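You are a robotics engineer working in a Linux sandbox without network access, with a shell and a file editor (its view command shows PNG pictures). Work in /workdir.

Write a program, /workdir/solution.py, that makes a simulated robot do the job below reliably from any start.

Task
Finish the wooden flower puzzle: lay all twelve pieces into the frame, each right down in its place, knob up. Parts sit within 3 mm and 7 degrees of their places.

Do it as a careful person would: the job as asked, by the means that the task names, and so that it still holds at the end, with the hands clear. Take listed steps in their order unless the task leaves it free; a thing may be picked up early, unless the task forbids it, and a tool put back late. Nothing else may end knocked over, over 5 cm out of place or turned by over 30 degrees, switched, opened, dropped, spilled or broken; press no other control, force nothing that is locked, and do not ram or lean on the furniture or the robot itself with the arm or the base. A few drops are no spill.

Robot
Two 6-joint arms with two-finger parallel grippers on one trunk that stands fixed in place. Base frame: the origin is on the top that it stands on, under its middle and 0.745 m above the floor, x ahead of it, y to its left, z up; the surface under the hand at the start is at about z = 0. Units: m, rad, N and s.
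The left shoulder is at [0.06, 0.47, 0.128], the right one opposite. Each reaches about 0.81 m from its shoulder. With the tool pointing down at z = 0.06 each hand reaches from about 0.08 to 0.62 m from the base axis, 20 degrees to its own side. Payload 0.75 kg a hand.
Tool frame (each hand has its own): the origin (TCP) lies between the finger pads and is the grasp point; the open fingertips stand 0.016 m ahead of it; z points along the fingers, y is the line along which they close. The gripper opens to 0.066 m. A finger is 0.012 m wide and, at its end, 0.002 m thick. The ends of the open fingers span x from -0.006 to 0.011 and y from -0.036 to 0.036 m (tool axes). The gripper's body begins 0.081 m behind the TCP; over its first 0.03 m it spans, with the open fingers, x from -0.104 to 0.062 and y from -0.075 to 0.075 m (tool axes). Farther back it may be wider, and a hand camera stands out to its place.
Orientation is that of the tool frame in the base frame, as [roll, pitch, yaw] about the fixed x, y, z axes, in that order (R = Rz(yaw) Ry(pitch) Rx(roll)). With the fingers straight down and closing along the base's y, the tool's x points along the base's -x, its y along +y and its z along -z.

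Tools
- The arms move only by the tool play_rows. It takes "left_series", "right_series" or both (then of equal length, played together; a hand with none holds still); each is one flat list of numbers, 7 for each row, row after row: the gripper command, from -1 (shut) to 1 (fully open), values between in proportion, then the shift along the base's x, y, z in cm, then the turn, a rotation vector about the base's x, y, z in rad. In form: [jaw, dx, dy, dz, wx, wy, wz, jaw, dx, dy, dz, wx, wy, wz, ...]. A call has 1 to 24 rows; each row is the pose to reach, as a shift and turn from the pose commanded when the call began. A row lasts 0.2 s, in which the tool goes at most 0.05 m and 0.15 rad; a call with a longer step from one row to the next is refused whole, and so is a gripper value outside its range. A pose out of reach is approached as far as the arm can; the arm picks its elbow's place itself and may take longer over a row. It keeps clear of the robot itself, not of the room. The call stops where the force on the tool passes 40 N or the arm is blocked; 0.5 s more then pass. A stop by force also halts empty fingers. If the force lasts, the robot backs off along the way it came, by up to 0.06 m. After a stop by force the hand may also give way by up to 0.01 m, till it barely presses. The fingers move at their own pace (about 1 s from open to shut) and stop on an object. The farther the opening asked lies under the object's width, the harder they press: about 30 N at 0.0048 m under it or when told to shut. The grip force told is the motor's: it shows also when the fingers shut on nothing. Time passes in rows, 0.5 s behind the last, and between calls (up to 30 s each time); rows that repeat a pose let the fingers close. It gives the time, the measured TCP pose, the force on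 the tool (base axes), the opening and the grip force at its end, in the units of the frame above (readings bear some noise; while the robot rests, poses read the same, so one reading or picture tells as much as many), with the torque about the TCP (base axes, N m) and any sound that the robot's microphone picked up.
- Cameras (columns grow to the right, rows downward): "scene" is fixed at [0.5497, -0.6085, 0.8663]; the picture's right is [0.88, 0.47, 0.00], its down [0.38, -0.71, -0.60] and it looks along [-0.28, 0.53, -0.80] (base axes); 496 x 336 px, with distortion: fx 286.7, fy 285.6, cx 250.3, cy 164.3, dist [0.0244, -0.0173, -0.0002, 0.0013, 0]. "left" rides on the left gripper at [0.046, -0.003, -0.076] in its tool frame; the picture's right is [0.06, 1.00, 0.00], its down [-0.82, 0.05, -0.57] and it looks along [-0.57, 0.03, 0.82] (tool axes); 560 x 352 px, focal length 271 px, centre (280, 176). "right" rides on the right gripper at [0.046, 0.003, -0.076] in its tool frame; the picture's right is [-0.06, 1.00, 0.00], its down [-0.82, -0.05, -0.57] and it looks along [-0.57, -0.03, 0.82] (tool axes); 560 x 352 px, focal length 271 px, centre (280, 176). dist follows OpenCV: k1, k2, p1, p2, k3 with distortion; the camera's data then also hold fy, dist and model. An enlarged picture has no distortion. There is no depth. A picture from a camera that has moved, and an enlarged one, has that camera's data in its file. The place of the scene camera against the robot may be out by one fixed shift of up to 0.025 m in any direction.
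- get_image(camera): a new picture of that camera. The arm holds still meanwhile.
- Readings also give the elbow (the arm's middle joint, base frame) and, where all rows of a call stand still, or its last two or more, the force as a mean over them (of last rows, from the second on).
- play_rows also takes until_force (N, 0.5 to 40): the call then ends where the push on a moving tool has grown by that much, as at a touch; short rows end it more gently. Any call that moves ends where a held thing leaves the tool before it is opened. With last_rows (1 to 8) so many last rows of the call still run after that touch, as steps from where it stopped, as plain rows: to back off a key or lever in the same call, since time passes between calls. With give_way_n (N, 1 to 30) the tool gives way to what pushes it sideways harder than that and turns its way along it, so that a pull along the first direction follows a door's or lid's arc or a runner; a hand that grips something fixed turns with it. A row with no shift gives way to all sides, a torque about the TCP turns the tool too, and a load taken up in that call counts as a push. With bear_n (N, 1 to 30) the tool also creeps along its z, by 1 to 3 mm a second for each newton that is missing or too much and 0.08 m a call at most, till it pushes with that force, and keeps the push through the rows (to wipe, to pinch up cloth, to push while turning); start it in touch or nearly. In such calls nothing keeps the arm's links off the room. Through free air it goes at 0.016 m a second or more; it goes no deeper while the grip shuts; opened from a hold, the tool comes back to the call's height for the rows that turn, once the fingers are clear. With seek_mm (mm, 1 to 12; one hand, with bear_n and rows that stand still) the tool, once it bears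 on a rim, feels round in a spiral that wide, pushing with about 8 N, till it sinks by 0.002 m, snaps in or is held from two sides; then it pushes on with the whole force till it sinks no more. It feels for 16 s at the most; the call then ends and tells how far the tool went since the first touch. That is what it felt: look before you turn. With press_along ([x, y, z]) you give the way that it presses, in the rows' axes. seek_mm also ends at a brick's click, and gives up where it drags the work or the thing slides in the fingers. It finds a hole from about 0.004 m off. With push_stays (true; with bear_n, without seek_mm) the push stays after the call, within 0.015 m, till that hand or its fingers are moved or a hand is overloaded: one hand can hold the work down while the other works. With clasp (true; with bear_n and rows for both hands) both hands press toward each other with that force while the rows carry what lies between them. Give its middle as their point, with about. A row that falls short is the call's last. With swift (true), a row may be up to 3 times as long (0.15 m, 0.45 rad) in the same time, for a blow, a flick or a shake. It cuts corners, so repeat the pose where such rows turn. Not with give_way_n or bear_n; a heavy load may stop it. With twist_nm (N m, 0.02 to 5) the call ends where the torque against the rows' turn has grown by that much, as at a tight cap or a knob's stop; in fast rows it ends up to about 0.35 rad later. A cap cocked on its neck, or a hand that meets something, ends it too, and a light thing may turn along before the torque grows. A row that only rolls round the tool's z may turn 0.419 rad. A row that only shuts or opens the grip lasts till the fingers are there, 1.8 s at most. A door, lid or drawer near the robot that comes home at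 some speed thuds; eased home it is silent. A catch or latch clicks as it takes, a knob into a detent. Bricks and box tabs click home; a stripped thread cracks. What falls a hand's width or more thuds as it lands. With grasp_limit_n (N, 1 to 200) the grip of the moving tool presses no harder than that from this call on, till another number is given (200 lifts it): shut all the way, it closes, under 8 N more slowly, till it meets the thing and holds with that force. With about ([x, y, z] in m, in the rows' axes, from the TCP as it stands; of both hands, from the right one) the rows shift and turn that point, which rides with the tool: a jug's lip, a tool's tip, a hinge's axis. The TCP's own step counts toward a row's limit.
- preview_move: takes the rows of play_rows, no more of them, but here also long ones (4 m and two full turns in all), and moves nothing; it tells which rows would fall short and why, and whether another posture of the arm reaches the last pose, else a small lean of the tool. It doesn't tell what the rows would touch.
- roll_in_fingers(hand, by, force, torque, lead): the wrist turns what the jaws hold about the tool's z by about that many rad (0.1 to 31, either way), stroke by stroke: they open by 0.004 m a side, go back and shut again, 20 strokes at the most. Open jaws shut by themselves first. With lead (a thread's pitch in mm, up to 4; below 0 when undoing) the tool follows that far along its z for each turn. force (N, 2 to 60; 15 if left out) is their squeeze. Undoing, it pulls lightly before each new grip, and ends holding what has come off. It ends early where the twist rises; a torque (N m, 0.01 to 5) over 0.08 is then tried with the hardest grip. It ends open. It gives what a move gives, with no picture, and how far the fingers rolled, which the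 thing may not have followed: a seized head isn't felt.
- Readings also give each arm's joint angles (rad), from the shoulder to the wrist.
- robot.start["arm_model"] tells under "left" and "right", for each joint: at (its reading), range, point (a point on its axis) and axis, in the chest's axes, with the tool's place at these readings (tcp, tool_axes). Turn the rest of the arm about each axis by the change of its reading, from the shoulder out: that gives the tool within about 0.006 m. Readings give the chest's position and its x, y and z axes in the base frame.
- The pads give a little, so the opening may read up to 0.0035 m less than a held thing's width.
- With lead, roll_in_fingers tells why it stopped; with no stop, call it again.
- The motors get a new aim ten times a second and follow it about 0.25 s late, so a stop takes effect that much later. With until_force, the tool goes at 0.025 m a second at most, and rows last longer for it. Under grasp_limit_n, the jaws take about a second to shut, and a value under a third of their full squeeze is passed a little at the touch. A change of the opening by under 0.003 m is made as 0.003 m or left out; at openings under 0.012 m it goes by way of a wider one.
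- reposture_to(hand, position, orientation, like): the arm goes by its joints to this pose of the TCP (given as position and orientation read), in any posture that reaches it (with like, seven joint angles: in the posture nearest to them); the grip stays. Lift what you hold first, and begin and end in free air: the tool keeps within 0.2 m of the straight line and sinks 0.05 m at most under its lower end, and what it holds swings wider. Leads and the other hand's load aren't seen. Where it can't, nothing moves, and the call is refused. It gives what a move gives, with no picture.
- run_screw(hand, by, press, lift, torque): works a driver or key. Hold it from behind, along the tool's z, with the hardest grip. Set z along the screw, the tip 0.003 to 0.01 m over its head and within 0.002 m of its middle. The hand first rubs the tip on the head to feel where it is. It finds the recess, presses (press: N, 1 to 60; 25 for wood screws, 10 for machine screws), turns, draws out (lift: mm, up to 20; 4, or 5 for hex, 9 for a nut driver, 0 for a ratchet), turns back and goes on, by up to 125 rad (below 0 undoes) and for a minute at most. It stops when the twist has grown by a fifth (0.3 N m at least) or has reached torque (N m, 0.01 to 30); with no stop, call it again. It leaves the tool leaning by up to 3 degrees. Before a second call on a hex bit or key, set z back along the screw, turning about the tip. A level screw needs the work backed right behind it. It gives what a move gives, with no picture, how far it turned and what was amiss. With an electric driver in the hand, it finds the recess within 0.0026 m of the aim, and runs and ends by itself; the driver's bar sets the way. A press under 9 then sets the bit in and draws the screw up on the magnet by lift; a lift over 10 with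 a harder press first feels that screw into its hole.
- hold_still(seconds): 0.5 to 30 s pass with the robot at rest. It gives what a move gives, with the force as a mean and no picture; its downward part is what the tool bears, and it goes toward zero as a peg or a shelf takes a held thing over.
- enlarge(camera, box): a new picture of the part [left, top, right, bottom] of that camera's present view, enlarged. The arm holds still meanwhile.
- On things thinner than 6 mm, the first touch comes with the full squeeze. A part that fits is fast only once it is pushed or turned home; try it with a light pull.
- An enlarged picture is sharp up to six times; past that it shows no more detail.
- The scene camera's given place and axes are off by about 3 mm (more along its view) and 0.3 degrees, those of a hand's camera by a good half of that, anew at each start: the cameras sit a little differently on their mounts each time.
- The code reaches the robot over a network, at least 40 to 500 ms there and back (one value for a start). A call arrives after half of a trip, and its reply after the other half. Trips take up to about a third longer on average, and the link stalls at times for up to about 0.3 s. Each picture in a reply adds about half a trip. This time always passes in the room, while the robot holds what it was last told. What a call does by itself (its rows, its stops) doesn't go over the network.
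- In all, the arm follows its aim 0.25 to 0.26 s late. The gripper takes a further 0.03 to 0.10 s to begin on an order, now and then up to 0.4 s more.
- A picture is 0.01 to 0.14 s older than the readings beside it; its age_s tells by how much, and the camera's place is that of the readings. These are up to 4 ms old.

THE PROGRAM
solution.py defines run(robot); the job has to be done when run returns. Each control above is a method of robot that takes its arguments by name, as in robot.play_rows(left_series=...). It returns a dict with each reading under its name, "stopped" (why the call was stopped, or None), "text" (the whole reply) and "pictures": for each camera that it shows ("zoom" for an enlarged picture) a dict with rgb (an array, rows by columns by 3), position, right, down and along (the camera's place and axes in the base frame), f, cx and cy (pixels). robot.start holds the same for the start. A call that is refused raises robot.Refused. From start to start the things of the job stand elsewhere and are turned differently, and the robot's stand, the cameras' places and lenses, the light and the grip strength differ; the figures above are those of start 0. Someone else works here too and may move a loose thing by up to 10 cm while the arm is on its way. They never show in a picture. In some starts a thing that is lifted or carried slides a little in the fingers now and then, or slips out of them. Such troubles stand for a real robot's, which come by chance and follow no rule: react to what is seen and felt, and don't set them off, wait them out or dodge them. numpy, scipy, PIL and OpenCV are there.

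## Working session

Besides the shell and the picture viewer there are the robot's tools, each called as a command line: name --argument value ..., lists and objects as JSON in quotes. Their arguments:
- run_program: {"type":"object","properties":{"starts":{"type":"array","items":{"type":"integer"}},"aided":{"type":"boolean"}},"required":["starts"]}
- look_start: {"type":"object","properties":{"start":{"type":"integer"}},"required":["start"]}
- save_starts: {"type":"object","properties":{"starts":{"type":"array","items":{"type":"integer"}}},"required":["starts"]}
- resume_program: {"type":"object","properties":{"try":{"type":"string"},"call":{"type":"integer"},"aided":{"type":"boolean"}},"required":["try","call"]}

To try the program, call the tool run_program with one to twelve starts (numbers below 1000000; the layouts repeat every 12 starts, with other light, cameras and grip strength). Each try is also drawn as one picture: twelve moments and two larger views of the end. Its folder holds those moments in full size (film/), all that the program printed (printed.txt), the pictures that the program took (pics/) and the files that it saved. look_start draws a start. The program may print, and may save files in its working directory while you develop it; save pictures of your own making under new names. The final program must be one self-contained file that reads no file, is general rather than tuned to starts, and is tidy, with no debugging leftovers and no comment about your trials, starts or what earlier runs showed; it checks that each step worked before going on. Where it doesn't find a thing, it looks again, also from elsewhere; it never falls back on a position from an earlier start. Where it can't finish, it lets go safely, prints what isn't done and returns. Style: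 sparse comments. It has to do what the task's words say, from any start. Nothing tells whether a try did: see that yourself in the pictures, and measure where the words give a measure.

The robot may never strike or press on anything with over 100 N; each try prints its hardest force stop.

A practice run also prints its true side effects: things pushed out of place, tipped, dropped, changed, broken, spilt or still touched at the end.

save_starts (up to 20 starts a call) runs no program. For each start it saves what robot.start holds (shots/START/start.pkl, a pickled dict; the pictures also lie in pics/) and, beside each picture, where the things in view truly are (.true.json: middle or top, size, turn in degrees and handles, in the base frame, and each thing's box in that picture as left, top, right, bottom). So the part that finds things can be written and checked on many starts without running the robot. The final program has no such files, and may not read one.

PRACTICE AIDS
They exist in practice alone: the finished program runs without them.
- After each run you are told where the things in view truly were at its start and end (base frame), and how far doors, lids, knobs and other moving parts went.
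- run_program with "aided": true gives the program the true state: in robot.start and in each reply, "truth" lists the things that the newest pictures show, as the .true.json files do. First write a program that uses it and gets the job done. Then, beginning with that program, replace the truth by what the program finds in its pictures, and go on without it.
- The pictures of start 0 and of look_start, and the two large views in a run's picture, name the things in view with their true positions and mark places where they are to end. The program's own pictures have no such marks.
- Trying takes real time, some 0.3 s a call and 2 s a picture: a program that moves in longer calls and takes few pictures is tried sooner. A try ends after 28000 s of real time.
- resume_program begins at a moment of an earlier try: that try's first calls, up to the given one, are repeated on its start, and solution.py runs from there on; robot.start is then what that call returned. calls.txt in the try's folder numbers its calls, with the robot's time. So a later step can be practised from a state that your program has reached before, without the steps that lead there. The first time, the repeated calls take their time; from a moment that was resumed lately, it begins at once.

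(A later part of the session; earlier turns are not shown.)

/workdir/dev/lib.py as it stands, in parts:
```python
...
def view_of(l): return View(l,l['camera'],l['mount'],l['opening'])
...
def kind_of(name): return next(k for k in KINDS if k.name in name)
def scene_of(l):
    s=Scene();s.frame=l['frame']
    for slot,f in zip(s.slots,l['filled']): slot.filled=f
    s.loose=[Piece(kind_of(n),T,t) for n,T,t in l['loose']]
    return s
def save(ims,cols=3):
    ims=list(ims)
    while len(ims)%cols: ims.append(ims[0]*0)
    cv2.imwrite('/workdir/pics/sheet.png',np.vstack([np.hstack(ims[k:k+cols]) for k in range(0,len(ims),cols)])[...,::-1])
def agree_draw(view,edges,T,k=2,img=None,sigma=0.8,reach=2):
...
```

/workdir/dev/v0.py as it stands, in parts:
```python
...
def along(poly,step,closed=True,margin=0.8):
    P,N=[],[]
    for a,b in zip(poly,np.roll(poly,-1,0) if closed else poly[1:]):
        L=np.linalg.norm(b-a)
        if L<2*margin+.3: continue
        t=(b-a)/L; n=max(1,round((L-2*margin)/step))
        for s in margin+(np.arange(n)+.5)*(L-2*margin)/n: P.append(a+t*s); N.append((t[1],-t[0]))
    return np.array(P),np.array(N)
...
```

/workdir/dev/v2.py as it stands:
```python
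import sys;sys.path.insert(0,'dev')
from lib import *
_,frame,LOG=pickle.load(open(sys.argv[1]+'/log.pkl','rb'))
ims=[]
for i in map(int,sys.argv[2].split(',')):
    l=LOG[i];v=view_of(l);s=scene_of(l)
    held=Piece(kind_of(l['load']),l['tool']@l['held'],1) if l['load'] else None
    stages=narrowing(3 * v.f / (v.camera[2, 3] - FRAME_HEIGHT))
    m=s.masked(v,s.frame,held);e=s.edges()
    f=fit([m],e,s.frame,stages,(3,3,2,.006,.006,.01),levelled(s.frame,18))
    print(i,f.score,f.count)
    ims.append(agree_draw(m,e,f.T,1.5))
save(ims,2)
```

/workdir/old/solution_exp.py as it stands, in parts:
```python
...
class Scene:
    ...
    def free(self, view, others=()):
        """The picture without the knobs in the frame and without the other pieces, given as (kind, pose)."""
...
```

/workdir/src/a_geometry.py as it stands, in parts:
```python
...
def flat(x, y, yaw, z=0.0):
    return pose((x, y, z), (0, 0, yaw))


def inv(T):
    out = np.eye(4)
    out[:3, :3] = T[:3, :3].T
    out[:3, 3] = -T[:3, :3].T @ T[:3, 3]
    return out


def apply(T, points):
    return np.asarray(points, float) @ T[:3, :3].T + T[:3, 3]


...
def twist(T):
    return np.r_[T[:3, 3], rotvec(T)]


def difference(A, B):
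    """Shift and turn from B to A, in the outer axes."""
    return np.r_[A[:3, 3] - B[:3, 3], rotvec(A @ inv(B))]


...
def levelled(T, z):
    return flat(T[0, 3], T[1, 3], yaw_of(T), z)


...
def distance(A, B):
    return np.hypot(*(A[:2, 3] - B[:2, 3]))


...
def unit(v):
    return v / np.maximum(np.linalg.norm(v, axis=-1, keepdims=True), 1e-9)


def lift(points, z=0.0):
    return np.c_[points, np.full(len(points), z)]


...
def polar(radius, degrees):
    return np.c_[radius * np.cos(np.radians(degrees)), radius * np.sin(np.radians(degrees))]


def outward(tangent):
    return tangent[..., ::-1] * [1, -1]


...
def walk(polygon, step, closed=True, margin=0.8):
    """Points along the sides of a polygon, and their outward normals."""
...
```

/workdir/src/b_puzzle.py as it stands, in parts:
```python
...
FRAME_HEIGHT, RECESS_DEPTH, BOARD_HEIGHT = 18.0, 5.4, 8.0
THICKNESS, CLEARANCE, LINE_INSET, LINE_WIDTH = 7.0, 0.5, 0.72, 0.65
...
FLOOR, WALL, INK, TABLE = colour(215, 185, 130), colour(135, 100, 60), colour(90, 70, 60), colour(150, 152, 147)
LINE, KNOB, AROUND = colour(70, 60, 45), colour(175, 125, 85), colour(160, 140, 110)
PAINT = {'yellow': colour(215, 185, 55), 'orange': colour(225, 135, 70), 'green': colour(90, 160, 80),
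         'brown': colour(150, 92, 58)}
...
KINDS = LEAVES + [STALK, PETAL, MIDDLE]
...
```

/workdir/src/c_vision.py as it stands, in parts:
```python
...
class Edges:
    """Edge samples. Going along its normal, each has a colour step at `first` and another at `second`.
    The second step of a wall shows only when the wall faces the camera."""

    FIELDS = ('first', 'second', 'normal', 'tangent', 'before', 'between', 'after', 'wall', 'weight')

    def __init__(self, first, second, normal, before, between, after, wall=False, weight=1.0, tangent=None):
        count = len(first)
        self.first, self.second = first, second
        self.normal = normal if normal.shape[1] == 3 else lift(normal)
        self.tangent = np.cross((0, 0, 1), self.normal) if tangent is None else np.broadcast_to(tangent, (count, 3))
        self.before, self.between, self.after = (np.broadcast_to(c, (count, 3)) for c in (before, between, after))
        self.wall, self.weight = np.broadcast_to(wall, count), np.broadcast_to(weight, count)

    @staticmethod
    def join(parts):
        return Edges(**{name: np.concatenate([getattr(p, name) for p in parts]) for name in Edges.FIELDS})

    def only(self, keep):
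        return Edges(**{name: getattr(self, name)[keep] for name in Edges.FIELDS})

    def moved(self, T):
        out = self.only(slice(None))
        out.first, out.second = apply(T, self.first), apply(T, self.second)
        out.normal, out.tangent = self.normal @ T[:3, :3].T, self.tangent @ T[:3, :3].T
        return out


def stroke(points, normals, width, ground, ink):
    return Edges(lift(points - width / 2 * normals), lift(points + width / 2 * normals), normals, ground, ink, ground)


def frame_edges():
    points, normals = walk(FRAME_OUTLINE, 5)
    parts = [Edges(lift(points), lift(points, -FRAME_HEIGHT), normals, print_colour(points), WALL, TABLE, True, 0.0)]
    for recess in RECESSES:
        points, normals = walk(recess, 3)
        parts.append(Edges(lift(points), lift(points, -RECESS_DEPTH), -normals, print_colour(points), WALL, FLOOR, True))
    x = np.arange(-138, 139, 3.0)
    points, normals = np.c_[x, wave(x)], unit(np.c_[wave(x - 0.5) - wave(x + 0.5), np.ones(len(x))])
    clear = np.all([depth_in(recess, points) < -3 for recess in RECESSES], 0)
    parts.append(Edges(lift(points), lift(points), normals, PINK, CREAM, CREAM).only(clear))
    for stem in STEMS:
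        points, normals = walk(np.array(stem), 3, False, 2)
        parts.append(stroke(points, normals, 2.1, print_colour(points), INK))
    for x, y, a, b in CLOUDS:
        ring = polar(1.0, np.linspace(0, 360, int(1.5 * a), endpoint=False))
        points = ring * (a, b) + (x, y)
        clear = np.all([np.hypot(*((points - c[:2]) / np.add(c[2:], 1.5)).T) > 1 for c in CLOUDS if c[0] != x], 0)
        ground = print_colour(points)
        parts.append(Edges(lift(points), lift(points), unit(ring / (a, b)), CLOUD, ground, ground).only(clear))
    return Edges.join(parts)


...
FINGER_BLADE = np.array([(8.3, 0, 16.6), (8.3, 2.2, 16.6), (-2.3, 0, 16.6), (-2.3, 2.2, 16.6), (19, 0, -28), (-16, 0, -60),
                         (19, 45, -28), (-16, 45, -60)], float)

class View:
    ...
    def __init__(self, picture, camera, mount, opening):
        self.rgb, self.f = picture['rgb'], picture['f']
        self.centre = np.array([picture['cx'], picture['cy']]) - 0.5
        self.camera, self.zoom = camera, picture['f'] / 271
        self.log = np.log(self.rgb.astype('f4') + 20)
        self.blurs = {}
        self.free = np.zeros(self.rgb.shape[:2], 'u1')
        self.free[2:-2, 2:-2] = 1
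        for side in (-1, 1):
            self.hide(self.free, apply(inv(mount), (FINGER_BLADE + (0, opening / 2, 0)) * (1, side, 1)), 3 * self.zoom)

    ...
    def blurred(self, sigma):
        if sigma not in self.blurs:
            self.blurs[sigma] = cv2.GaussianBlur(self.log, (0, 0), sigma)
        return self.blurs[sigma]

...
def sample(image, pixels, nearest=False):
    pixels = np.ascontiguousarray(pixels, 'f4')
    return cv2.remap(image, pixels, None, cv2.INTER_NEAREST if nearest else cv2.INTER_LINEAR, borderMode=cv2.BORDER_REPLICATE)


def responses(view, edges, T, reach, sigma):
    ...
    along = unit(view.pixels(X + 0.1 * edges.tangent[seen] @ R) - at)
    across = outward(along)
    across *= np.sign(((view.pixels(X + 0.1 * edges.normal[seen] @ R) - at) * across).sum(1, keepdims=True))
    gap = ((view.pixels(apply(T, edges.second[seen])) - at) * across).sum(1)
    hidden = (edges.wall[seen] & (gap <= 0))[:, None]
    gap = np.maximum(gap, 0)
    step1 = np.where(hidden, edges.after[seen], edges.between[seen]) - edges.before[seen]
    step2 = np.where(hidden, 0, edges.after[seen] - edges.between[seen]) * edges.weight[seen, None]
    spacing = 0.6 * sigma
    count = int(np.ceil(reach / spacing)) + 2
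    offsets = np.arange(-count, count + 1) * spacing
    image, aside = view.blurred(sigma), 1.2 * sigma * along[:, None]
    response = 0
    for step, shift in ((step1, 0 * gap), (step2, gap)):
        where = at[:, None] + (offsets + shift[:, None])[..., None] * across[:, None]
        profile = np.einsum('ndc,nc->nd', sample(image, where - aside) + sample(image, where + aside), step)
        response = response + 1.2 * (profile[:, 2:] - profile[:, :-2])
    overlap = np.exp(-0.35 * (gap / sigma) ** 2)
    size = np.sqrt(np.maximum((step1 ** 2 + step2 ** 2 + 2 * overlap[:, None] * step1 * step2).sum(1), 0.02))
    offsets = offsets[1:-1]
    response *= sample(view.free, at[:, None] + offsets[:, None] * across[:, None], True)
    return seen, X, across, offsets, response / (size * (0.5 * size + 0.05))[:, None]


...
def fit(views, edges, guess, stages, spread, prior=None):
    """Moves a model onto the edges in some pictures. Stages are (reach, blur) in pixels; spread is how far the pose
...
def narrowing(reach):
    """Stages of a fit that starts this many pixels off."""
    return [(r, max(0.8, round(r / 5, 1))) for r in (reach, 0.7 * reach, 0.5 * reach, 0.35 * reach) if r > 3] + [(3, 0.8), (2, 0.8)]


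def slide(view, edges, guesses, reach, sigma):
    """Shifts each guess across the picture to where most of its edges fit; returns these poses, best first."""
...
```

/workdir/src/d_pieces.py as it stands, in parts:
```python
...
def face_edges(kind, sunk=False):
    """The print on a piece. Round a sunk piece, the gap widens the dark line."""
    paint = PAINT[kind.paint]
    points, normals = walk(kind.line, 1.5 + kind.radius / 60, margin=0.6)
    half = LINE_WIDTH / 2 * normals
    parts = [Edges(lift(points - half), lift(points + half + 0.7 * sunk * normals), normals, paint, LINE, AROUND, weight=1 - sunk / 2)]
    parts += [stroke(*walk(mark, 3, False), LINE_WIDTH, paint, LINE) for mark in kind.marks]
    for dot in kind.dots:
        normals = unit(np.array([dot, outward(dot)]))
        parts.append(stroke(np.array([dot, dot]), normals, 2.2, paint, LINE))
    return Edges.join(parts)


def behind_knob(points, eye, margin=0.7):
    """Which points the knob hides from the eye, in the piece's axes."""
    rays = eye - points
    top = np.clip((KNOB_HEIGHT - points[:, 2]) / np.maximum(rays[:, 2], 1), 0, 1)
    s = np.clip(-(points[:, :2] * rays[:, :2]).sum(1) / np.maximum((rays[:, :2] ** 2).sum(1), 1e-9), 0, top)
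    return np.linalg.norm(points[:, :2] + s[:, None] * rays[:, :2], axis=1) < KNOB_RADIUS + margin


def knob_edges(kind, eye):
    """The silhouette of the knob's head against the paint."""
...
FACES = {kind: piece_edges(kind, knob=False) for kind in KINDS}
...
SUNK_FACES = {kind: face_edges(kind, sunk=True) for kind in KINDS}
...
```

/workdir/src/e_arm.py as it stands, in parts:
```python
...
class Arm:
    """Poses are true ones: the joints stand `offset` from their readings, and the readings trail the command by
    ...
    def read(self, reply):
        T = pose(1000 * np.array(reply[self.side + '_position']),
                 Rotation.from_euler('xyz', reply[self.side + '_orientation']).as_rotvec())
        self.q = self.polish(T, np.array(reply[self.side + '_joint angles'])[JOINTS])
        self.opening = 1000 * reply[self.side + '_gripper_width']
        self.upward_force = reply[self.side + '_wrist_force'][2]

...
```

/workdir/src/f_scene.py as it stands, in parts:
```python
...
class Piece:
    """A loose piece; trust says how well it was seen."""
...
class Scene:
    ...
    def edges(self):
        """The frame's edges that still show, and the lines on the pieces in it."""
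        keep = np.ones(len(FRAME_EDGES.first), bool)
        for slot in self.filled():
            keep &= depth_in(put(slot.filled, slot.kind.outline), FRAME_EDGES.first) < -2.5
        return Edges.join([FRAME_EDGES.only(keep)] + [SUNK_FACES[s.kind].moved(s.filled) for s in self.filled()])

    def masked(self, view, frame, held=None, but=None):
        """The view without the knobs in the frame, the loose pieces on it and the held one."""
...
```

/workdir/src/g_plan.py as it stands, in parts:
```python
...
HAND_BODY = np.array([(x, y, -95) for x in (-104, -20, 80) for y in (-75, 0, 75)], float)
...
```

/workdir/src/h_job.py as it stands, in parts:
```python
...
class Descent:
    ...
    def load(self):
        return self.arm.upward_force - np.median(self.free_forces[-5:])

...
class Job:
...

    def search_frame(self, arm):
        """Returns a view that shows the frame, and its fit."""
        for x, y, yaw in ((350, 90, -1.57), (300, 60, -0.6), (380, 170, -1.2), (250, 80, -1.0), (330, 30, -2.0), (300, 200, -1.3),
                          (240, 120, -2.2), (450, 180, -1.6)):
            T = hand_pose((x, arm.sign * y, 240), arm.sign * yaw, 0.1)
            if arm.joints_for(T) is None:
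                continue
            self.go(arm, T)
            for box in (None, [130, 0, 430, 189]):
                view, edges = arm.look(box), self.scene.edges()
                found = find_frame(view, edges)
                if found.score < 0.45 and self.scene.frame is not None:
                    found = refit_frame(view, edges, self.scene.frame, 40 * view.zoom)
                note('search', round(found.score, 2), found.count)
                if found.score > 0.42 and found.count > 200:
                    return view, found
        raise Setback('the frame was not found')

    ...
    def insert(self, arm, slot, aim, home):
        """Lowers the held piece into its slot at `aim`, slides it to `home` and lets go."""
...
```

```bash
cd /workdir && cat > dev/p1.py <<'E'
import sys;sys.path.insert(0,'dev')
from lib import *
import re,collections
out=pickle.load(open('runs/018_start0/prev.pkl','rb'))
class R: start=pickle.load(open('shots/0/start.pkl','rb'))
arms={s:Arm(R,s) for s in('left','right')}
print(arms['left'].limits.T)
J=[(s,T,q,t) for s,T,q,t in out if 'at its end' in t]
print(collections.Counter(re.search(r'joint (\d+)',t).group(1) for *_,t in J))
for s,T,q,t in J[:12]: print(s,q,re.search(r'joint \d+',t).group(0),re.search(r'short by[^;]*',t).group(0))
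rows=[]
for s,T,q,t in out:
    if 'at its end' in t: continue
    bad='body' in t;a=arms[s]
    near_own=np.linalg.norm(T[:2,3]-a.points[1,:2])<270
    B=apply(T,HAND_BODY)
    rows.append((near_own,bad,q[2],q[4],q[1],np.linalg.norm(B[:,:2]-a.points[1,:2],axis=1).min(),np.linalg.norm(B[:,:2],axis=1).min(),T[2,3],q[5],np.linalg.norm(T[:2,3]-a.points[1,:2]),T[0,3],T[1,3]*a.sign))
r=np.array(rows,float)
print('own, bad');x=r[(r[:,0]==1)&(r[:,1]==1)];print(x[np.argsort(-x[:,5])][:25,2:])
print('own, ok');x=r[(r[:,0]==1)&(r[:,1]==0)];print(x[np.argsort(x[:,5])][:12,2:])
print('post, bad');x=r[(r[:,0]==0)&(r[:,1]==1)];print(x[np.argsort(-x[:,6])][:20,2:])
print('post, ok');x=r[(r[:,0]==0)&(r[:,1]==0)];print(x[np.argsort(x[:,6])][:8,2:])
E
python dev/p1.py
```

```text
[[-3.05 -1.82  0.03 -3.05 -1.83 -3.05]
 [ 3.05  1.22  3.11  3.05  2.2   3.05]]
Counter({'6': 76})
left [-0.54 -0.08  2.43 -0.19  1.12  2.74] joint 6 short by 0.008 m and 0.559 rad
left [ 1.12 -0.4   2.73 -0.49  0.68 -1.77] joint 6 short by 0.008 m and 0.995 rad
left [ 1.89 -0.53  2.68 -0.29  0.98 -1.55] joint 6 short by 0.015 m and 1.326 rad
left [ 1.04 -0.27  2.37  0.19  1.35 -2.65] joint 6 short by 0.007 m and 0.663 rad
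left [ 0.58 -0.23  2.55  0.11  1.04 -2.78] joint 6 short by 0.004 m and 0.524 rad
left [ 1.02 -0.25  2.3   0.02  1.2  -2.99] joint 6 short by 0.003 m and 0.244 rad
left [ 0.52 -0.27  2.46 -0.07  0.84 -2.61] joint 6 short by 0.003 m and 0.559 rad
left [ 1.55 -0.74  2.91 -0.21  0.65 -2.62] joint 6 short by 0.012 m and 0.96 rad
left [ 1.52 -0.34  2.52 -0.13  0.89 -2.11] joint 6 short by 0.013 m and 0.977 rad
left [ 1.74 -0.43  2.47 -0.12  0.88 -2.66] joint 6 short by 0.017 m and 1.1 rad
left [ 1.63 -0.17  2.53  0.26  1.08 -2.6 ] joint 6 short by 0.013 m and 0.768 rad
left [ 0.92 -0.31  2.65 -0.46  0.57 -2.03] joint 6 short by 0.007 m and 0.785 rad
own, bad
[[  2.71   0.78  -0.33 101.45 538.46  20.    -1.76 176.06 186.04 592.92]
 [  2.68   0.79  -0.33  94.23 472.76  20.    -1.27 172.31 217.09 540.8 ]
 [  2.65   0.95  -0.34  91.32 305.11  35.    -2.14 164.35 182.34 360.26]
 [  2.66   0.93  -0.24  89.12 326.47  20.    -0.8  162.08 213.69 418.52]
 [  2.73   0.9   -0.49  80.99 491.9   35.     1.42 146.01 158.63 577.66]
 [  2.65   0.92  -0.37  79.73 291.07  35.    -1.   164.71 185.82 363.71]
 [  2.72   0.85  -0.37  77.57 469.52  20.     2.16 151.51 196.04 536.69]
 [  2.73   0.89  -0.45  76.28 508.87  35.     1.36 158.04 185.18 566.48]
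 [  2.66   0.87  -0.38  73.63 257.23  35.    -2.12 172.52 165.29 333.34]
 [  2.57   1.26  -0.34  72.87 230.95  60.    -0.26 127.65  97.06 347.84]
 [  2.78   0.82  -0.38  72.72 252.77  20.    -1.17 160.44 117.61 320.26]
 [  2.61   1.28  -0.39  72.46 447.83  60.     0.15 110.96 167.13 498.89]
 [  2.8    0.79  -0.41  71.22 262.6   20.     1.89 159.77 116.09 320.4 ]
 [  2.77   0.78  -0.44  71.01 347.61  20.     1.77 151.84 190.11 391.73]
 [  2.78   0.79  -0.42  70.75 333.1   20.     1.45 156.13 162.75 352.45]
 [  2.75   0.92  -0.34  68.73 391.85  20.     2.27 143.33 203.02 479.49]
 [  2.7    1.07  -0.61  68.34 325.54  60.    -1.33 135.7  178.09 403.14]
 [  2.63   1.21  -0.46  68.02 505.47  60.     0.13 121.06 142.13 558.94]
 [  2.7    1.    -0.32  66.18 217.76  20.    -0.05 120.9   26.69 353.78]
 [  2.63   0.86  -0.26  65.44 329.41  20.     2.4  174.84 216.2  391.44]
 [  2.83   0.9   -0.55  62.16 408.16  20.    -1.13 115.37 167.31 512.35]
 [  2.68   1.    -0.38  61.34 470.67  35.     0.81 144.85 202.06 498.28]
 [  2.81   0.85  -0.53  60.34 231.05  35.     1.46 157.75  31.63 314.82]
 [  2.72   1.09  -0.65  59.88 412.7   60.    -1.35 127.86 178.25 518.64]
 [  2.67   0.99  -0.29  59.75 459.5   20.     2.98 132.   173.43 537.52]]
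own, ok
[[  2.72   0.87  -0.61  28.31 474.14  60.     2.23 172.2  230.09 496.85]
 [  2.68   1.29  -0.85  29.34 314.88  95.    -1.71 110.56 159.42 421.63]
 [  2.77   1.24  -1.    30.2  362.21  95.    -1.92 121.82 181.42 479.77]
 [  2.62   1.02  -0.68  30.68 365.88  95.     2.31 175.16 220.78 400.48]
 [  2.65   1.09  -0.74  32.48 300.27  95.     1.   157.43 164.47 352.22]
 [  2.73   0.9   -0.64  39.   377.51  60.    -0.97 164.15 217.54 423.9 ]
 [  2.77   0.92  -0.65  39.15 272.29  60.     1.41 163.56 129.64 322.01]
 [  2.72   0.92  -0.86  40.07 475.59  95.    -2.98 169.13 168.06 600.1 ]
 [  2.54   1.41  -0.49  44.47 309.12  95.     0.47 122.56 126.69 367.17]
 [  2.71   1.21  -0.81  47.32 432.78  95.    -1.61 137.63 175.06 545.52]
 [  2.51   1.34  -0.48  50.76 462.92  95.     2.84 139.59 190.5  519.54]
 [  2.58   1.1   -0.62  52.23 257.78  95.    -0.89 169.53 153.37 328.5 ]]
post, bad
[[  1.44   1.21   0.49 386.87  43.58  60.    -1.33 474.2   69.9   -4.1 ]
 [  1.63   1.19   0.48 327.91  38.43  20.    -0.81 420.86  69.5   49.25]
 [  1.78   0.9    0.38 315.18  37.89  20.     0.89 432.29  75.61  37.99]
 [  1.05   1.62   0.78 409.29  33.09  35.     0.53 484.94  64.04 -14.92]
 [  1.51   1.19   0.46 388.83  20.17  60.     1.71 463.87  81.96   6.65]
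 [  1.3    0.99   0.67 426.06  16.04  20.     1.15 551.76  89.3  -80.99]
 [  1.75   0.88   0.4  356.18  13.18  20.    -0.01 446.97  78.93  23.43]
 [  1.64   1.12   0.43 347.25   9.06  35.    -1.18 435.31  99.34  36.48]]
post, ok
[[  1.69   1.41   0.26 290.67  10.53  95.    -0.39 370.34 114.34 103.67]
 [  1.59   1.17   0.32 335.85  15.16  95.     1.1  445.3   99.64  26.47]
 [  1.76   1.04   0.42 345.45  27.21  20.     1.89 421.24  99.88  50.65]
 [  1.66   0.97   0.29 324.93  27.38  95.     2.71 465.36  92.49   5.78]
 [  1.88   1.14   0.12 256.98  28.14  95.    -0.74 366.62  81.41 104.  ]
 [  1.41   1.63   0.46 354.4   32.96  95.     0.15 403.1   91.36  68.12]
 [  1.57   1.24   0.33 333.5   33.98  95.    -1.05 436.79 143.61  41.29]
 [  1.77   1.14   0.36 300.69  34.07  35.     2.17 396.45  61.06  73.55]]
```

```bash
cd /workdir && cat > dev/p2.py <<'E'
import sys;sys.path.insert(0,'dev')
from lib import *
import itertools
out=pickle.load(open('runs/018_start0/prev.pkl','rb'))
class R: start=pickle.load(open('shots/0/start.pkl','rb'))
arms={s:Arm(R,s) for s in('left','right')}
D=[(arms[s].points[1,:2],T,'body' in t,q) for s,T,q,t in out if 'at its end' not in t and np.linalg.norm(T[:2,3]-arms[s].points[1,:2])<270]
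bad=np.array([d[2] for d in D]);print(len(D),bad.sum())
res=[]
for h,x0,x1,y,z in itertools.product((0,30,60,90,128),(-104,-60,-20,0),(0,30,80),(0,40,75),(-60,-95,-140,-190)):
    P=np.array([(a,b,z) for a in (x0,(x0+x1)/2,x1) for b in (-y,0,y)],float)
    d=np.array([np.linalg.norm(apply(T,P)-(*c,h),axis=1).min() for c,T,_,q in D])
    thr=d[bad].max();res.append(((d[~bad]<thr).sum(),h,x0,x1,y,z,round(thr)))
for r in sorted(res)[:12]: print(r)
q2=np.array([d[3][2] for d in D]);print(q2[bad].min(),(q2[~bad]>q2[bad].min()).sum())
E
python dev/p2.py
```

```text
319 85
(np.int64(15), 30, -20, 0, 0, -60, 179)
(np.int64(15), 60, -20, 0, 40, -60, 147)
(np.int64(16), 60, -20, 0, 0, -95, 183)
(np.int64(17), 60, 0, 0, 40, -60, 152)
(np.int64(18), 60, -60, 30, 40, -60, 130)
(np.int64(20), 0, 0, 0, 0, -60, 200)
(np.int64(21), 30, -20, 0, 40, -60, 162)
(np.int64(23), 90, -20, 0, 0, -95, 174)
(np.int64(23), 90, -20, 0, 40, -60, 141)
(np.int64(24), 30, 0, 0, 0, -60, 186)
(np.int64(25), 0, -20, 0, 0, -60, 199)
(np.int64(25), 60, -20, 30, 40, -60, 139)
2.546737693310227 76
```

```bash
cd /workdir && python - <<'E'
import re
p='src/c_vision.py';s=open(p).read()
s=s.replace('''    The second step of a wall shows only when the wall faces the camera."""

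    FIELDS = ('first', 'second', 'normal', 'tangent', 'before', 'between', 'after', 'wall', 'weight')

    def __init__(self, first, second, normal, before, between, after, wall=False, weight=1.0, tangent=None):''','''    The second step of a wall shows only when the wall faces the camera. A `plain` one has even paint before it."""

    FIELDS = ('first', 'second', 'normal', 'tangent', 'before', 'between', 'after', 'wall', 'plain', 'weight')

    def __init__(self, first, second, normal, before, between, after, wall=False, plain=False, weight=1.0, tangent=None):''')
s=s.replace('''        self.wall, self.weight = np.broadcast_to(wall, count), np.broadcast_to(weight, count)''','''        self.wall, self.plain, self.weight = (np.broadcast_to(v, count) for v in (wall, plain, weight))''')
s=s.replace("WALL, TABLE, True, 0.0)","WALL, TABLE, True, weight=0.0)")
old=s[s.index("    spacing = 0.6 * sigma\n"):s.index("    overlap = np.exp(")]
new='''    spacing = 0.6 * sigma
    count, lead = int(np.ceil(reach / spacing)) + 2, int(2.4 * view.f / X[:, 2].mean() / spacing)
    lead *= bool(lead > 6 and edges.plain.any())
    offsets = np.arange(-count - lead, count + 1) * spacing
    image, aside, slopes = view.blurred(sigma), 1.2 * sigma * along[:, None], []
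    for step, shift in ((step1, 0 * gap), (step2, gap)):
        where = at[:, None] + (offsets + shift[:, None])[..., None] * across[:, None]
        profile = np.einsum('ndc,nc->nd', sample(image, where - aside) + sample(image, where + aside), step)
        slopes.append(1.2 * (profile[:, 2:] - profile[:, :-2]))
    response, offsets = (slopes[0] + slopes[1])[:, lead:], offsets[lead + 1:-1]
    if lead:
        response -= edges.plain[seen, None] * sliding_window_view(np.abs(slopes[0][:, :-7]), lead - 6, 1).max(2)
'''
s=s.replace(old,new).replace("    offsets = offsets[1:-1]\n    response *=","    response *=")
open(p,'w').write(s)
p='src/d_pieces.py';s=open(p).read()
s=s.replace("paint, LINE, AROUND, weight=1 - sunk / 2)]","paint, LINE, AROUND, plain=True, weight=1 - sunk / 2)]")
open(p,'w').write(s)
E
cat > dev/v3.py <<'E'
import sys;sys.path.insert(0,'dev')
import lib
from lib import *
def model(kind,w,wide,plain,knob=True):
    paint=PAINT[kind.paint]
    points, normals = walk(kind.line, 1.5 + kind.radius / 60, margin=0.6)
    half = LINE_WIDTH / 2 * normals
    parts = [Edges(lift(points - half), lift(points + half + wide * normals), normals, paint, LINE, AROUND, plain=plain, weight=w)]
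    parts += [stroke(*walk(mark, 3, False), LINE_WIDTH, paint, LINE) for mark in kind.marks]
    for dot in kind.dots:
        normals = unit(np.array([dot, outward(dot)]))
        parts.append(stroke(np.array([dot, dot]), normals, 2.2, paint, LINE))
    face=Edges.join(parts)
    def m(eye):
        visible = face.only(~behind_knob(face.first, eye))
        return Edges.join([visible, knob_edges(kind, eye)]) if knob else visible
    return m
if __name__=='__main__':
  sets={'runs/017_start1':[(i,3) for i in (74,78,81,83,85,88,90,92)]+[(35,0)]+[(i,11) for i in (218,220,222,225,227,229,250,259,261,263)],'runs/017_start0':[(i,11) for i in (226,228,230,242,244,246)]}
  data=[]
  for r,items in sets.items():
    LOG=pickle.load(open(r+'/log.pkl','rb'))[2]
    data+=[(i,view_of(LOG[i]),LOG[i]['frame'],Scene().slots[k]) for i,k in items]
  for cfg in ((1,0,False),(1,0,True),(.5,0,True),(0,0,True),(0,0,False)):
    rows=[]
    for i,v,frame,slot in data:
        m=model(slot.kind,*cfg);T0=frame@slot.place
        scale=v.f/apply(inv(v.camera),T0[:3,3])[2]
        g=slide(v,m,[T0],5*scale,max(.8,round(.3*scale,1)))[0]
        f=fit([v],m,g,narrowing(2*scale),(6,6,4,.2,.2,.2))
        rows.append((i,scale,f.score,*twist(inv(T0)@f.T)*K))
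    rows=np.array(rows);print(cfg,'score',rows[:,2].mean().round(2),rows[:,2].min().round(2),'mean',rows[:,3:].mean(0),'sd',rows[:,3:].std(0))
    if cfg==(0,0,True): print(rows)
E
python dev/v3.py
```

```text
(1, 0, False) score 0.48 0.31 mean [ 0.41 -0.36  2.31 -2.24 -5.43  4.92] sd [ 0.95  0.78  2.05 27.16 10.74  9.2 ]
(1, 0, True) score 0.54 0.31 mean [ 0.17 -0.41  1.17 -5.41 -6.03  1.52] sd [ 0.8   0.45  1.31 20.31 21.52  7.79]
(0.5, 0, True) score 0.6 0.33 mean [ 0.13 -0.4   0.98 -1.3  -5.72  0.56] sd [ 0.78  0.43  1.25  9.07 24.32  7.73]
(0, 0, True) score 0.58 0.34 mean [ 0.1  -0.37  0.76 -2.95  0.96  0.99] sd [ 0.73  0.38  0.73 19.19  7.92  7.95]
[[ 74.     5.46   0.66   0.24  -0.12   1.01   0.39  -0.45  -2.67]
 [ 78.     8.64   0.58   0.25  -0.2    1.02   2.33  -0.96  -1.66]
 [ 81.     5.8    0.67   0.09  -0.     1.03  -0.4   -0.33  -3.03]
 [ 83.     5.91   0.55   0.55   0.13   1.02  -2.54  -3.12  -2.32]
 [ 85.     8.44   0.58   0.3   -0.21   0.95   3.1    0.04  -1.55]
 [ 88.     5.71   0.66   0.26  -0.1    1.06  -0.38   0.07  -3.25]
 [ 90.     5.96   0.54   0.45  -0.22   1.03  -6.06  -0.25  -2.62]
 [ 92.     8.7    0.57   0.1   -0.09   0.98   3.28  -1.45  -1.74]
 [ 35.     4.71   0.66  -0.18  -0.73   1.04  -0.66   1.89  -0.74]
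 [218.     6.27   0.59   0.79  -0.75   0.64  -3.81  -5.01  -4.48]
 [220.     6.19   0.52   0.63  -0.83   0.02   5.37  25.37  -5.54]
 [222.     6.71   0.61   1.01  -0.66   0.37  -0.54  -2.82  -5.81]
 [225.     6.36   0.59   0.86  -0.66   0.52  -3.19   1.63  -3.5 ]
 [227.     6.31   0.51   0.83  -1.15   0.15   2.37   3.5   -4.37]
 [229.     6.58   0.59   1.02  -0.68   0.44   0.13  -2.64  -4.74]
 [250.     6.83   0.61   0.82  -0.5    0.56  -0.92  -3.45  -6.37]
 [259.     6.33   0.59   0.12  -0.1    0.25  -5.81  -5.22  -2.15]
 [261.     6.21   0.34   0.54  -0.36   3.84 -95.16 -12.09   9.4 ]
 [263.     6.6    0.62   0.22  -0.1    0.17  -3.09  -3.77  -3.27]
 [226.     6.71   0.6   -1.32  -0.95   0.05   2.85   3.54  19.86]
 [228.     6.6    0.51  -1.17  -0.94   0.22   4.9    3.82  20.58]
 [230.     6.89   0.6   -1.11  -0.45   0.12   2.93  22.13  19.41]
 [242.     6.47   0.59  -1.08   0.12   0.74   6.3   -2.47   5.11]
 [244.     6.61   0.52  -0.86  -0.03   0.91   8.44  -5.13   5.5 ]
 [246.     6.28   0.63  -0.92   0.33   0.77   6.53  11.26   4.7 ]]
(0, 0, False) score 0.59 0.37 mean [ 0.11 -0.37  0.89 -9.42  1.5   1.63] sd [ 0.75  0.39  0.88 34.96  6.43  7.9 ]
```

```bash
cd /workdir && cat > dev/v4.py <<'E'
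import sys;sys.path.insert(0,'dev')
from lib import *
from v3 import model
for r in ('runs/017_start0','runs/017_start1'):
    LOG=pickle.load(open(r+'/log.pkl','rb'))[2]
    print(r)
    for i,l in enumerate(LOG):
        if l['tag']=='measure_held':
            v=view_of(l);kind=kind_of(l['load']);n=LOG[i+1];T=l['tool']@n['held']
            res=[]
            for cfg in ((1,0,False),(1,0,True),(0,0,True)):
                f=fit([v],model(kind,*cfg,knob=False),l['tool']@l['held'] if np.linalg.norm(twist(inv(l['held'])@n['held'])*(1,1,1,20,20,20))<3.5 else T,narrowing(3*v.f/105),(3,3,3,.06,.06,.1));res.append(f)
            print(i,kind.name[:6],'zoom %.1f'%v.zoom,np.round([f.score for f in res],2),difference(inv(l['tool'])@res[1].T,inv(l['tool'])@res[0].T)*K,difference(inv(l['tool'])@res[2].T,inv(l['tool'])@res[0].T)*K)
E
python dev/v4.py
```

```text
runs/017_start0
29 large  zoom 1.9 [0.66 0.64 0.7 ] [ 0.03 -0.02 -0.12  4.22  2.42  0.28] [ -0.06   0.09   0.42 -14.27  -4.31  -2.4 ]
38 long l zoom 1.7 [0.77 0.77 0.7 ] [-0.01  0.    0.01  0.81  0.12  0.04] [ -0.15   0.02   0.42 -17.02  -5.47   1.35]
49 broad  zoom 2.0 [0.7 0.7 0.7] [ 0.03  0.   -0.05  0.17  0.99  0.18] [-0.34 -0.1   0.69 -9.68 -5.84  1.35]
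58 small  zoom 2.4 [0.7  0.7  0.27] [-0.   -0.    0.01  1.3  -0.42 -0.14] [  2.72  -0.12  -2.21 -17.17 -62.61  -2.25]
67 stalk zoom 1.3 [0.82 0.82 0.53] [ 0.    0.01 -0.01  0.12 -0.69  0.04] [-0.12  0.25  0.35  6.1  20.3   2.41]
83 petal zoom 2.8 [0.8  0.79 0.69] [ 0.   -0.   -0.01 -1.07  0.98 -0.47] [ 0.05 -0.01 -0.26 -9.72  7.57 -3.03]
92 petal zoom 3.0 [0.89 0.88 0.84] [-0.   -0.    0.01 -0.6   0.14  0.1 ] [-0.   -0.01  0.02  5.72 -0.89  1.51]
101 petal zoom 2.9 [0.87 0.87 0.83] [-0.    0.    0.   -0.48 -0.05 -0.12] [-0.02 -0.01  0.31  0.97 10.67 -0.25]
114 petal zoom 2.8 [0.93 0.92 0.88] [-0.   -0.    0.01 -0.23 -0.09  0.03] [-0.02 -0.01  0.06  3.   -1.13  0.76]
123 petal zoom 2.9 [0.93 0.92 0.84] [-0.    0.   -0.    0.21 -0.07 -0.  ] [-0.03 -0.01  0.09 -4.06 -3.03  0.14]
132 petal zoom 2.9 [0.88 0.86 0.77] [ 0.    0.   -0.02 -3.24 -0.39 -0.53] [-0.01 -0.02  0.05  7.88  2.39  1.07]
141 middle zoom 3.1 [0.77 0.76 0.74] [ 0.    0.   -0.   -0.14  0.44 -0.13] [-0.01 -0.02 -0.   -0.85 -2.23 -0.5 ]
144 middle zoom 3.1 [0.71 0.7  0.71] [ 0.    0.    0.01 -0.14  0.79  0.02] [ 0.02 -0.03 -0.11  5.4  -2.82  0.63]
147 middle zoom 3.1 [0.51 0.5  0.48] [-0.01 -0.    0.02 -1.68 -0.18 -0.2 ] [ 1.25  0.52 -2.37 -4.54 98.49 -7.29]
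156 middle zoom 3.1 [0.75 0.75 0.72] [-0.01  0.    0.01  0.17 -0.33 -0.05] [-0.06 -0.    0.26 -1.63  5.98  0.17]
161 middle zoom 3.1 [0.72 0.72 0.7 ] [-0.   -0.    0.01  0.8   0.13  0.08] [-0.05  0.    0.27 -6.   10.99  0.1 ]
172 middle zoom 3.1 [0.73 0.72 0.69] [ 0.   -0.   -0.04  2.26 -1.87  0.37] [ -0.06   0.01   0.34 -12.34  14.12   0.84]
181 petal zoom 2.8 [0.84 0.83 0.74] [-0.    0.    0.   -0.25 -0.11  0.14] [  0.6   -0.17  -1.45 -29.53  39.52  -8.46]
192 middle zoom 3.1 [0.72 0.72 0.68] [ 0.01  0.01 -0.03 -0.87 -0.89 -0.41] [ 0.   -0.01  0.06 -4.36  8.56 -0.24]
200 middle zoom 3.1 [0.76 0.75 0.71] [ 0.    0.01  0.   -1.71  0.99 -0.55] [-0.01 -0.02  0.13 -2.83 12.24  1.05]
208 middle zoom 3.1 [0.75 0.75 0.71] [-0.    0.    0.01 -1.35  0.6  -0.29] [-0.02 -0.01  0.19 -6.94 12.76 -0.21]
220 petal zoom 2.8 [0.88 0.87 0.78] [-0.   -0.   -0.    0.31 -0.09  0.13] [-0.   -0.    0.06 12.11  2.3   3.3 ]
236 petal zoom 2.9 [0.78 0.78 0.79] [-0.   -0.    0.01  0.2  -0.29 -0.02] [-0.12 -0.07  0.32  3.11 -9.06  0.65]
runs/017_start1
29 large  zoom 2.3 [0.51 0.5  0.42] [ 0.   -0.   -0.02 -0.32  1.19 -0.42] [-0.13 -0.04 -0.15  3.99 18.88 -4.95]
38 large  zoom 1.9 [0.56 0.54 0.58] [-0.02  0.    0.07 -2.9  -1.8   0.2 ] [ -0.27   0.08   0.68 -11.89   0.2   -2.1 ]
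41 large  zoom 1.9 [0.52 0.52 0.36] [ 0.01 -0.01 -0.07  2.9   1.99  0.25] [  0.2    0.09  -0.95  33.16  49.02 -15.36]
50 long l zoom 3.0 [0.61 0.61 0.61] [ 0.01 -0.   -0.02 -0.6   0.82 -0.58] [ 0.1  -0.05 -0.28 -4.98  8.51 -5.94]
59 broad  zoom 3.0 [0.44 0.48 0.45] [-0.28  0.23  0.37 88.09 12.14 18.89] [-0.27  0.22  0.58 89.88 20.93 24.68]
68 small  zoom 2.6 [0.43 0.41 0.44] [-0.02 -0.    0.02  2.23 -1.11  1.27] [ 0.05 -0.04 -0.08 -2.04 -0.66 -0.36]
98 stalk zoom 1.3 [0.84 0.83 0.34] [-0.    0.01 -0.    0.28 -0.47  0.13] [  3.84  -0.54   0.28 -12.3    7.48  -5.68]
107 petal zoom 3.6 [0.68 0.67 0.59] [ 0.   -0.   -0.    0.05  0.22  0.05] [-0.06 -0.04  0.11  5.37 -5.44  2.45]
116 petal zoom 2.8 [0.78 0.77 0.73] [-0.   -0.   -0.    0.13  0.03 -0.02] [ -0.04  -0.    -0.19  -8.08 -26.36   1.02]
125 petal zoom 2.7 [0.89 0.89 0.87] [-0.    0.   -0.06 -0.35 -3.41  0.24] [ 0.06  0.02  0.06  0.13 14.28 -0.98]
134 petal zoom 2.8 [0.68 0.67 0.62] [-0.    0.    0.    0.9  -0.3   0.41] [ 0.   -0.02  0.03 10.9  -0.87  4.61]
143 petal zoom 2.8 [0.84 0.82 0.72] [-0.    0.   -0.   -0.19 -0.39 -0.06] [-0.03 -0.01  0.09 -9.27 -0.65 -0.44]
152 petal zoom 2.8 [0.89 0.88 0.84] [ 0.   -0.   -0.   -0.22 -0.01 -0.04] [-0.02 -0.02  0.07  1.4  -1.89  0.64]
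161 petal zoom 2.8 [0.89 0.87 0.77] [-0.    0.    0.   -0.24 -0.26 -0.01] [-0.05 -0.01  0.14  2.27 -4.44  0.8 ]
170 petal zoom 2.8 [0.89 0.85 0.22] [-0.   -0.   -0.    0.62 -0.48  0.14] [ 4.11 -2.49  1.47  0.79  2.24 -2.97]
197 petal zoom 2.9 [0.86 0.86 0.78] [ 0.   -0.   -0.    0.06  0.65 -0.15] [ 0.04 -0.01 -0.09 -0.95 -0.74 -0.  ]
203 petal zoom 2.8 [0.88 0.87 0.82] [-0.    0.    0.01 -0.67 -0.25 -0.07] [ 0.04 -0.02 -0.12 -2.85  3.8  -0.43]
212 middle zoom 3.0 [0.74 0.73 0.71] [-0.   -0.    0.   -0.21 -0.04 -0.14] [-0.07 -0.01  0.08  0.78 -9.78  0.36]
253 middle zoom 3.1 [0.74 0.74 0.73] [-0.   -0.   -0.   -0.   -1.51  0.06] [ 0.01  0.01  0.05 -5.2  14.8  -0.94]
```

```bash
cd /workdir && cat > dev/v5.py <<'E'
import sys;sys.path.insert(0,'dev')
from lib import *
LOG=pickle.load(open(sys.argv[1]+'/log.pkl','rb'))[2]
ims=[]
for i in map(int,sys.argv[2].split(',')):
    l=LOG[i];v=view_of(l);kind=kind_of(l['load']);T=l['tool']@LOG[i+1]['held']
    ims.append(agree_draw(v,FACES[kind],T,1))
save(ims,3)
E
python dev/v5.py runs/017_start1 29,38,41,59,68,98
```

```text
(no output)
```

View /workdir/pics/sheet.png

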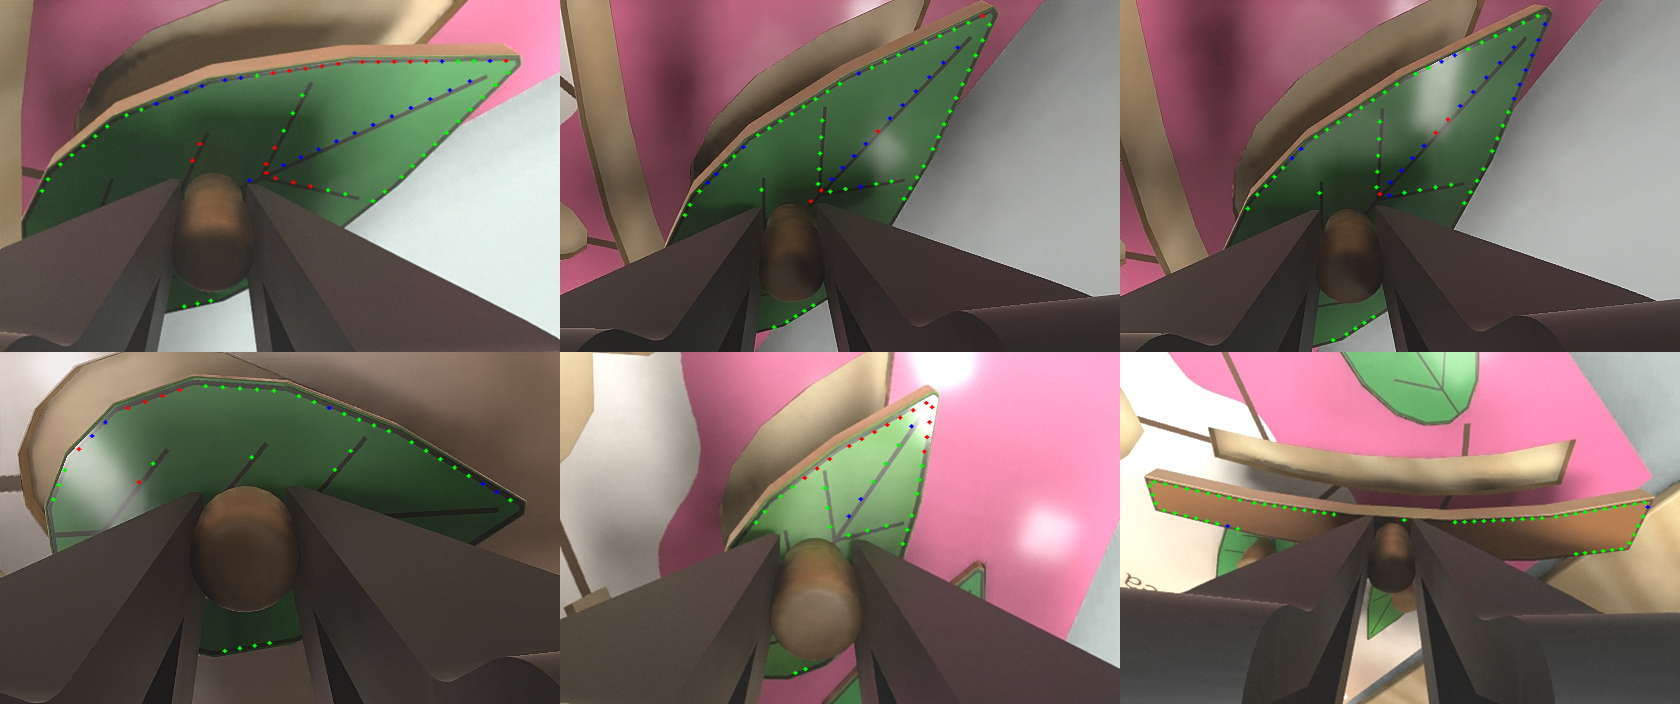

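```bash
cd /workdir && python - <<'E'
p='src/c_vision.py';s=open(p).read()
s=s.replace('''        self.free = np.zeros(self.rgb.shape[:2], 'u1')
        self.free[2:-2, 2:-2] = 1
''','''        self.free = cv2.dilate((self.rgb.min(2) < 248).astype('u1'), np.ones((9, 9), 'u1'))
        self.free[[0, 1, -2, -1]] = self.free[:, [0, 1, -2, -1]] = 0
''')
s=s.replace("(19, 45, -28), (-16, 45, -60)], float)","(19, 70, -28), (-16, 70, -60)], float)")
open(p,'w').write(s)
E
cat > dev/v6.py <<'E'
import sys;sys.path.insert(0,'dev')
import lib
from lib import *
from v3 import model
rng=np.random.default_rng(0)
eye=np.array([0,0,1e5])
data=[]
for r,top in (('runs/017_start0',144),('runs/017_start1',258)):
    LOG=pickle.load(open(r+'/log.pkl','rb'))[2]
    data+=[l for l in LOG[:top] if l['tag'] in('hover','insert','check','search_frame') and l['frame'] is not None and sum(f is not None for f in l['filled'])>=5]
print(len(data))
for cfg in ((.5,.7,False),(.5,.7,True),(0,0,True),(0,0,False),(.5,0.3,True)):
    for k in KINDS: lib.SUNK_FACES[k]=model(k,*cfg,knob=False)(eye)
    good=[];wrong=[];tags=[]
    for l in data:
        v=view_of(l);s=scene_of(l)
        held=Piece(kind_of(l['load']),l['tool']@l['held'],1) if l['load'] else None
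        stages=narrowing(3 * v.f / (v.camera[2, 3] - FRAME_HEIGHT));e=s.edges()
        f=fit([s.masked(v,s.frame,held)],e,s.frame,stages,(3,3,2,.006,.006,.01),levelled(s.frame,18));good.append((f.score,f.count));tags.append(l['tag'])
        T=s.frame@flat(*polar(rng.uniform(6,40),rng.uniform(0,360,1))[0],rng.normal()*.05)
        f=fit([s.masked(v,T,held)],e,T,stages,(3,3,2,.006,.006,.01),levelled(T,18))
        if distance(f.T,s.frame)>4: wrong.append(f.score)
    g=np.array(good);tags=np.array(tags)
    print(cfg,{str(t):np.percentile(g[tags==t,0],[0,10,50]).round(2).tolist() for t in set(tags)},'wrong',np.percentile(wrong,[50,90,100]))
E
python dev/v6.py; python dev/v2.py runs/017_start0 150,157,158,103
```

```text
71
(0.5, 0.7, False) {'search_frame': [0.55, 0.55, 0.56], 'hover': [0.41, 0.51, 0.62], 'check': [0.4, 0.47, 0.57], 'insert': [0.35, 0.54, 0.62]} wrong [0.06 0.12 0.23]
(0.5, 0.7, True) {'search_frame': [0.55, 0.55, 0.56], 'hover': [0.37, 0.51, 0.61], 'check': [0.4, 0.47, 0.57], 'insert': [0.34, 0.54, 0.61]} wrong [0.05 0.1  0.24]
(0, 0, True) {'search_frame': [0.43, 0.43, 0.44], 'hover': [0.3, 0.49, 0.65], 'check': [0.37, 0.44, 0.56], 'insert': [0.49, 0.57, 0.66]} wrong [0.05 0.09 0.24]
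(0, 0, False) {'search_frame': [0.43, 0.43, 0.44], 'hover': [0.3, 0.51, 0.66], 'check': [0.38, 0.44, 0.57], 'insert': [0.52, 0.57, 0.67]} wrong [0.06 0.1  0.24]
(0.5, 0.3, True) {'search_frame': [0.55, 0.55, 0.55], 'hover': [0.48, 0.53, 0.67], 'check': [0.45, 0.47, 0.59], 'insert': [0.52, 0.54, 0.65]} wrong [0.05 0.12 0.2 ]
150 0.39750827936146726 537
157 0.3518928530958559 364
158 0.4377510611291014 434
103 0.3346150444386535 159
```

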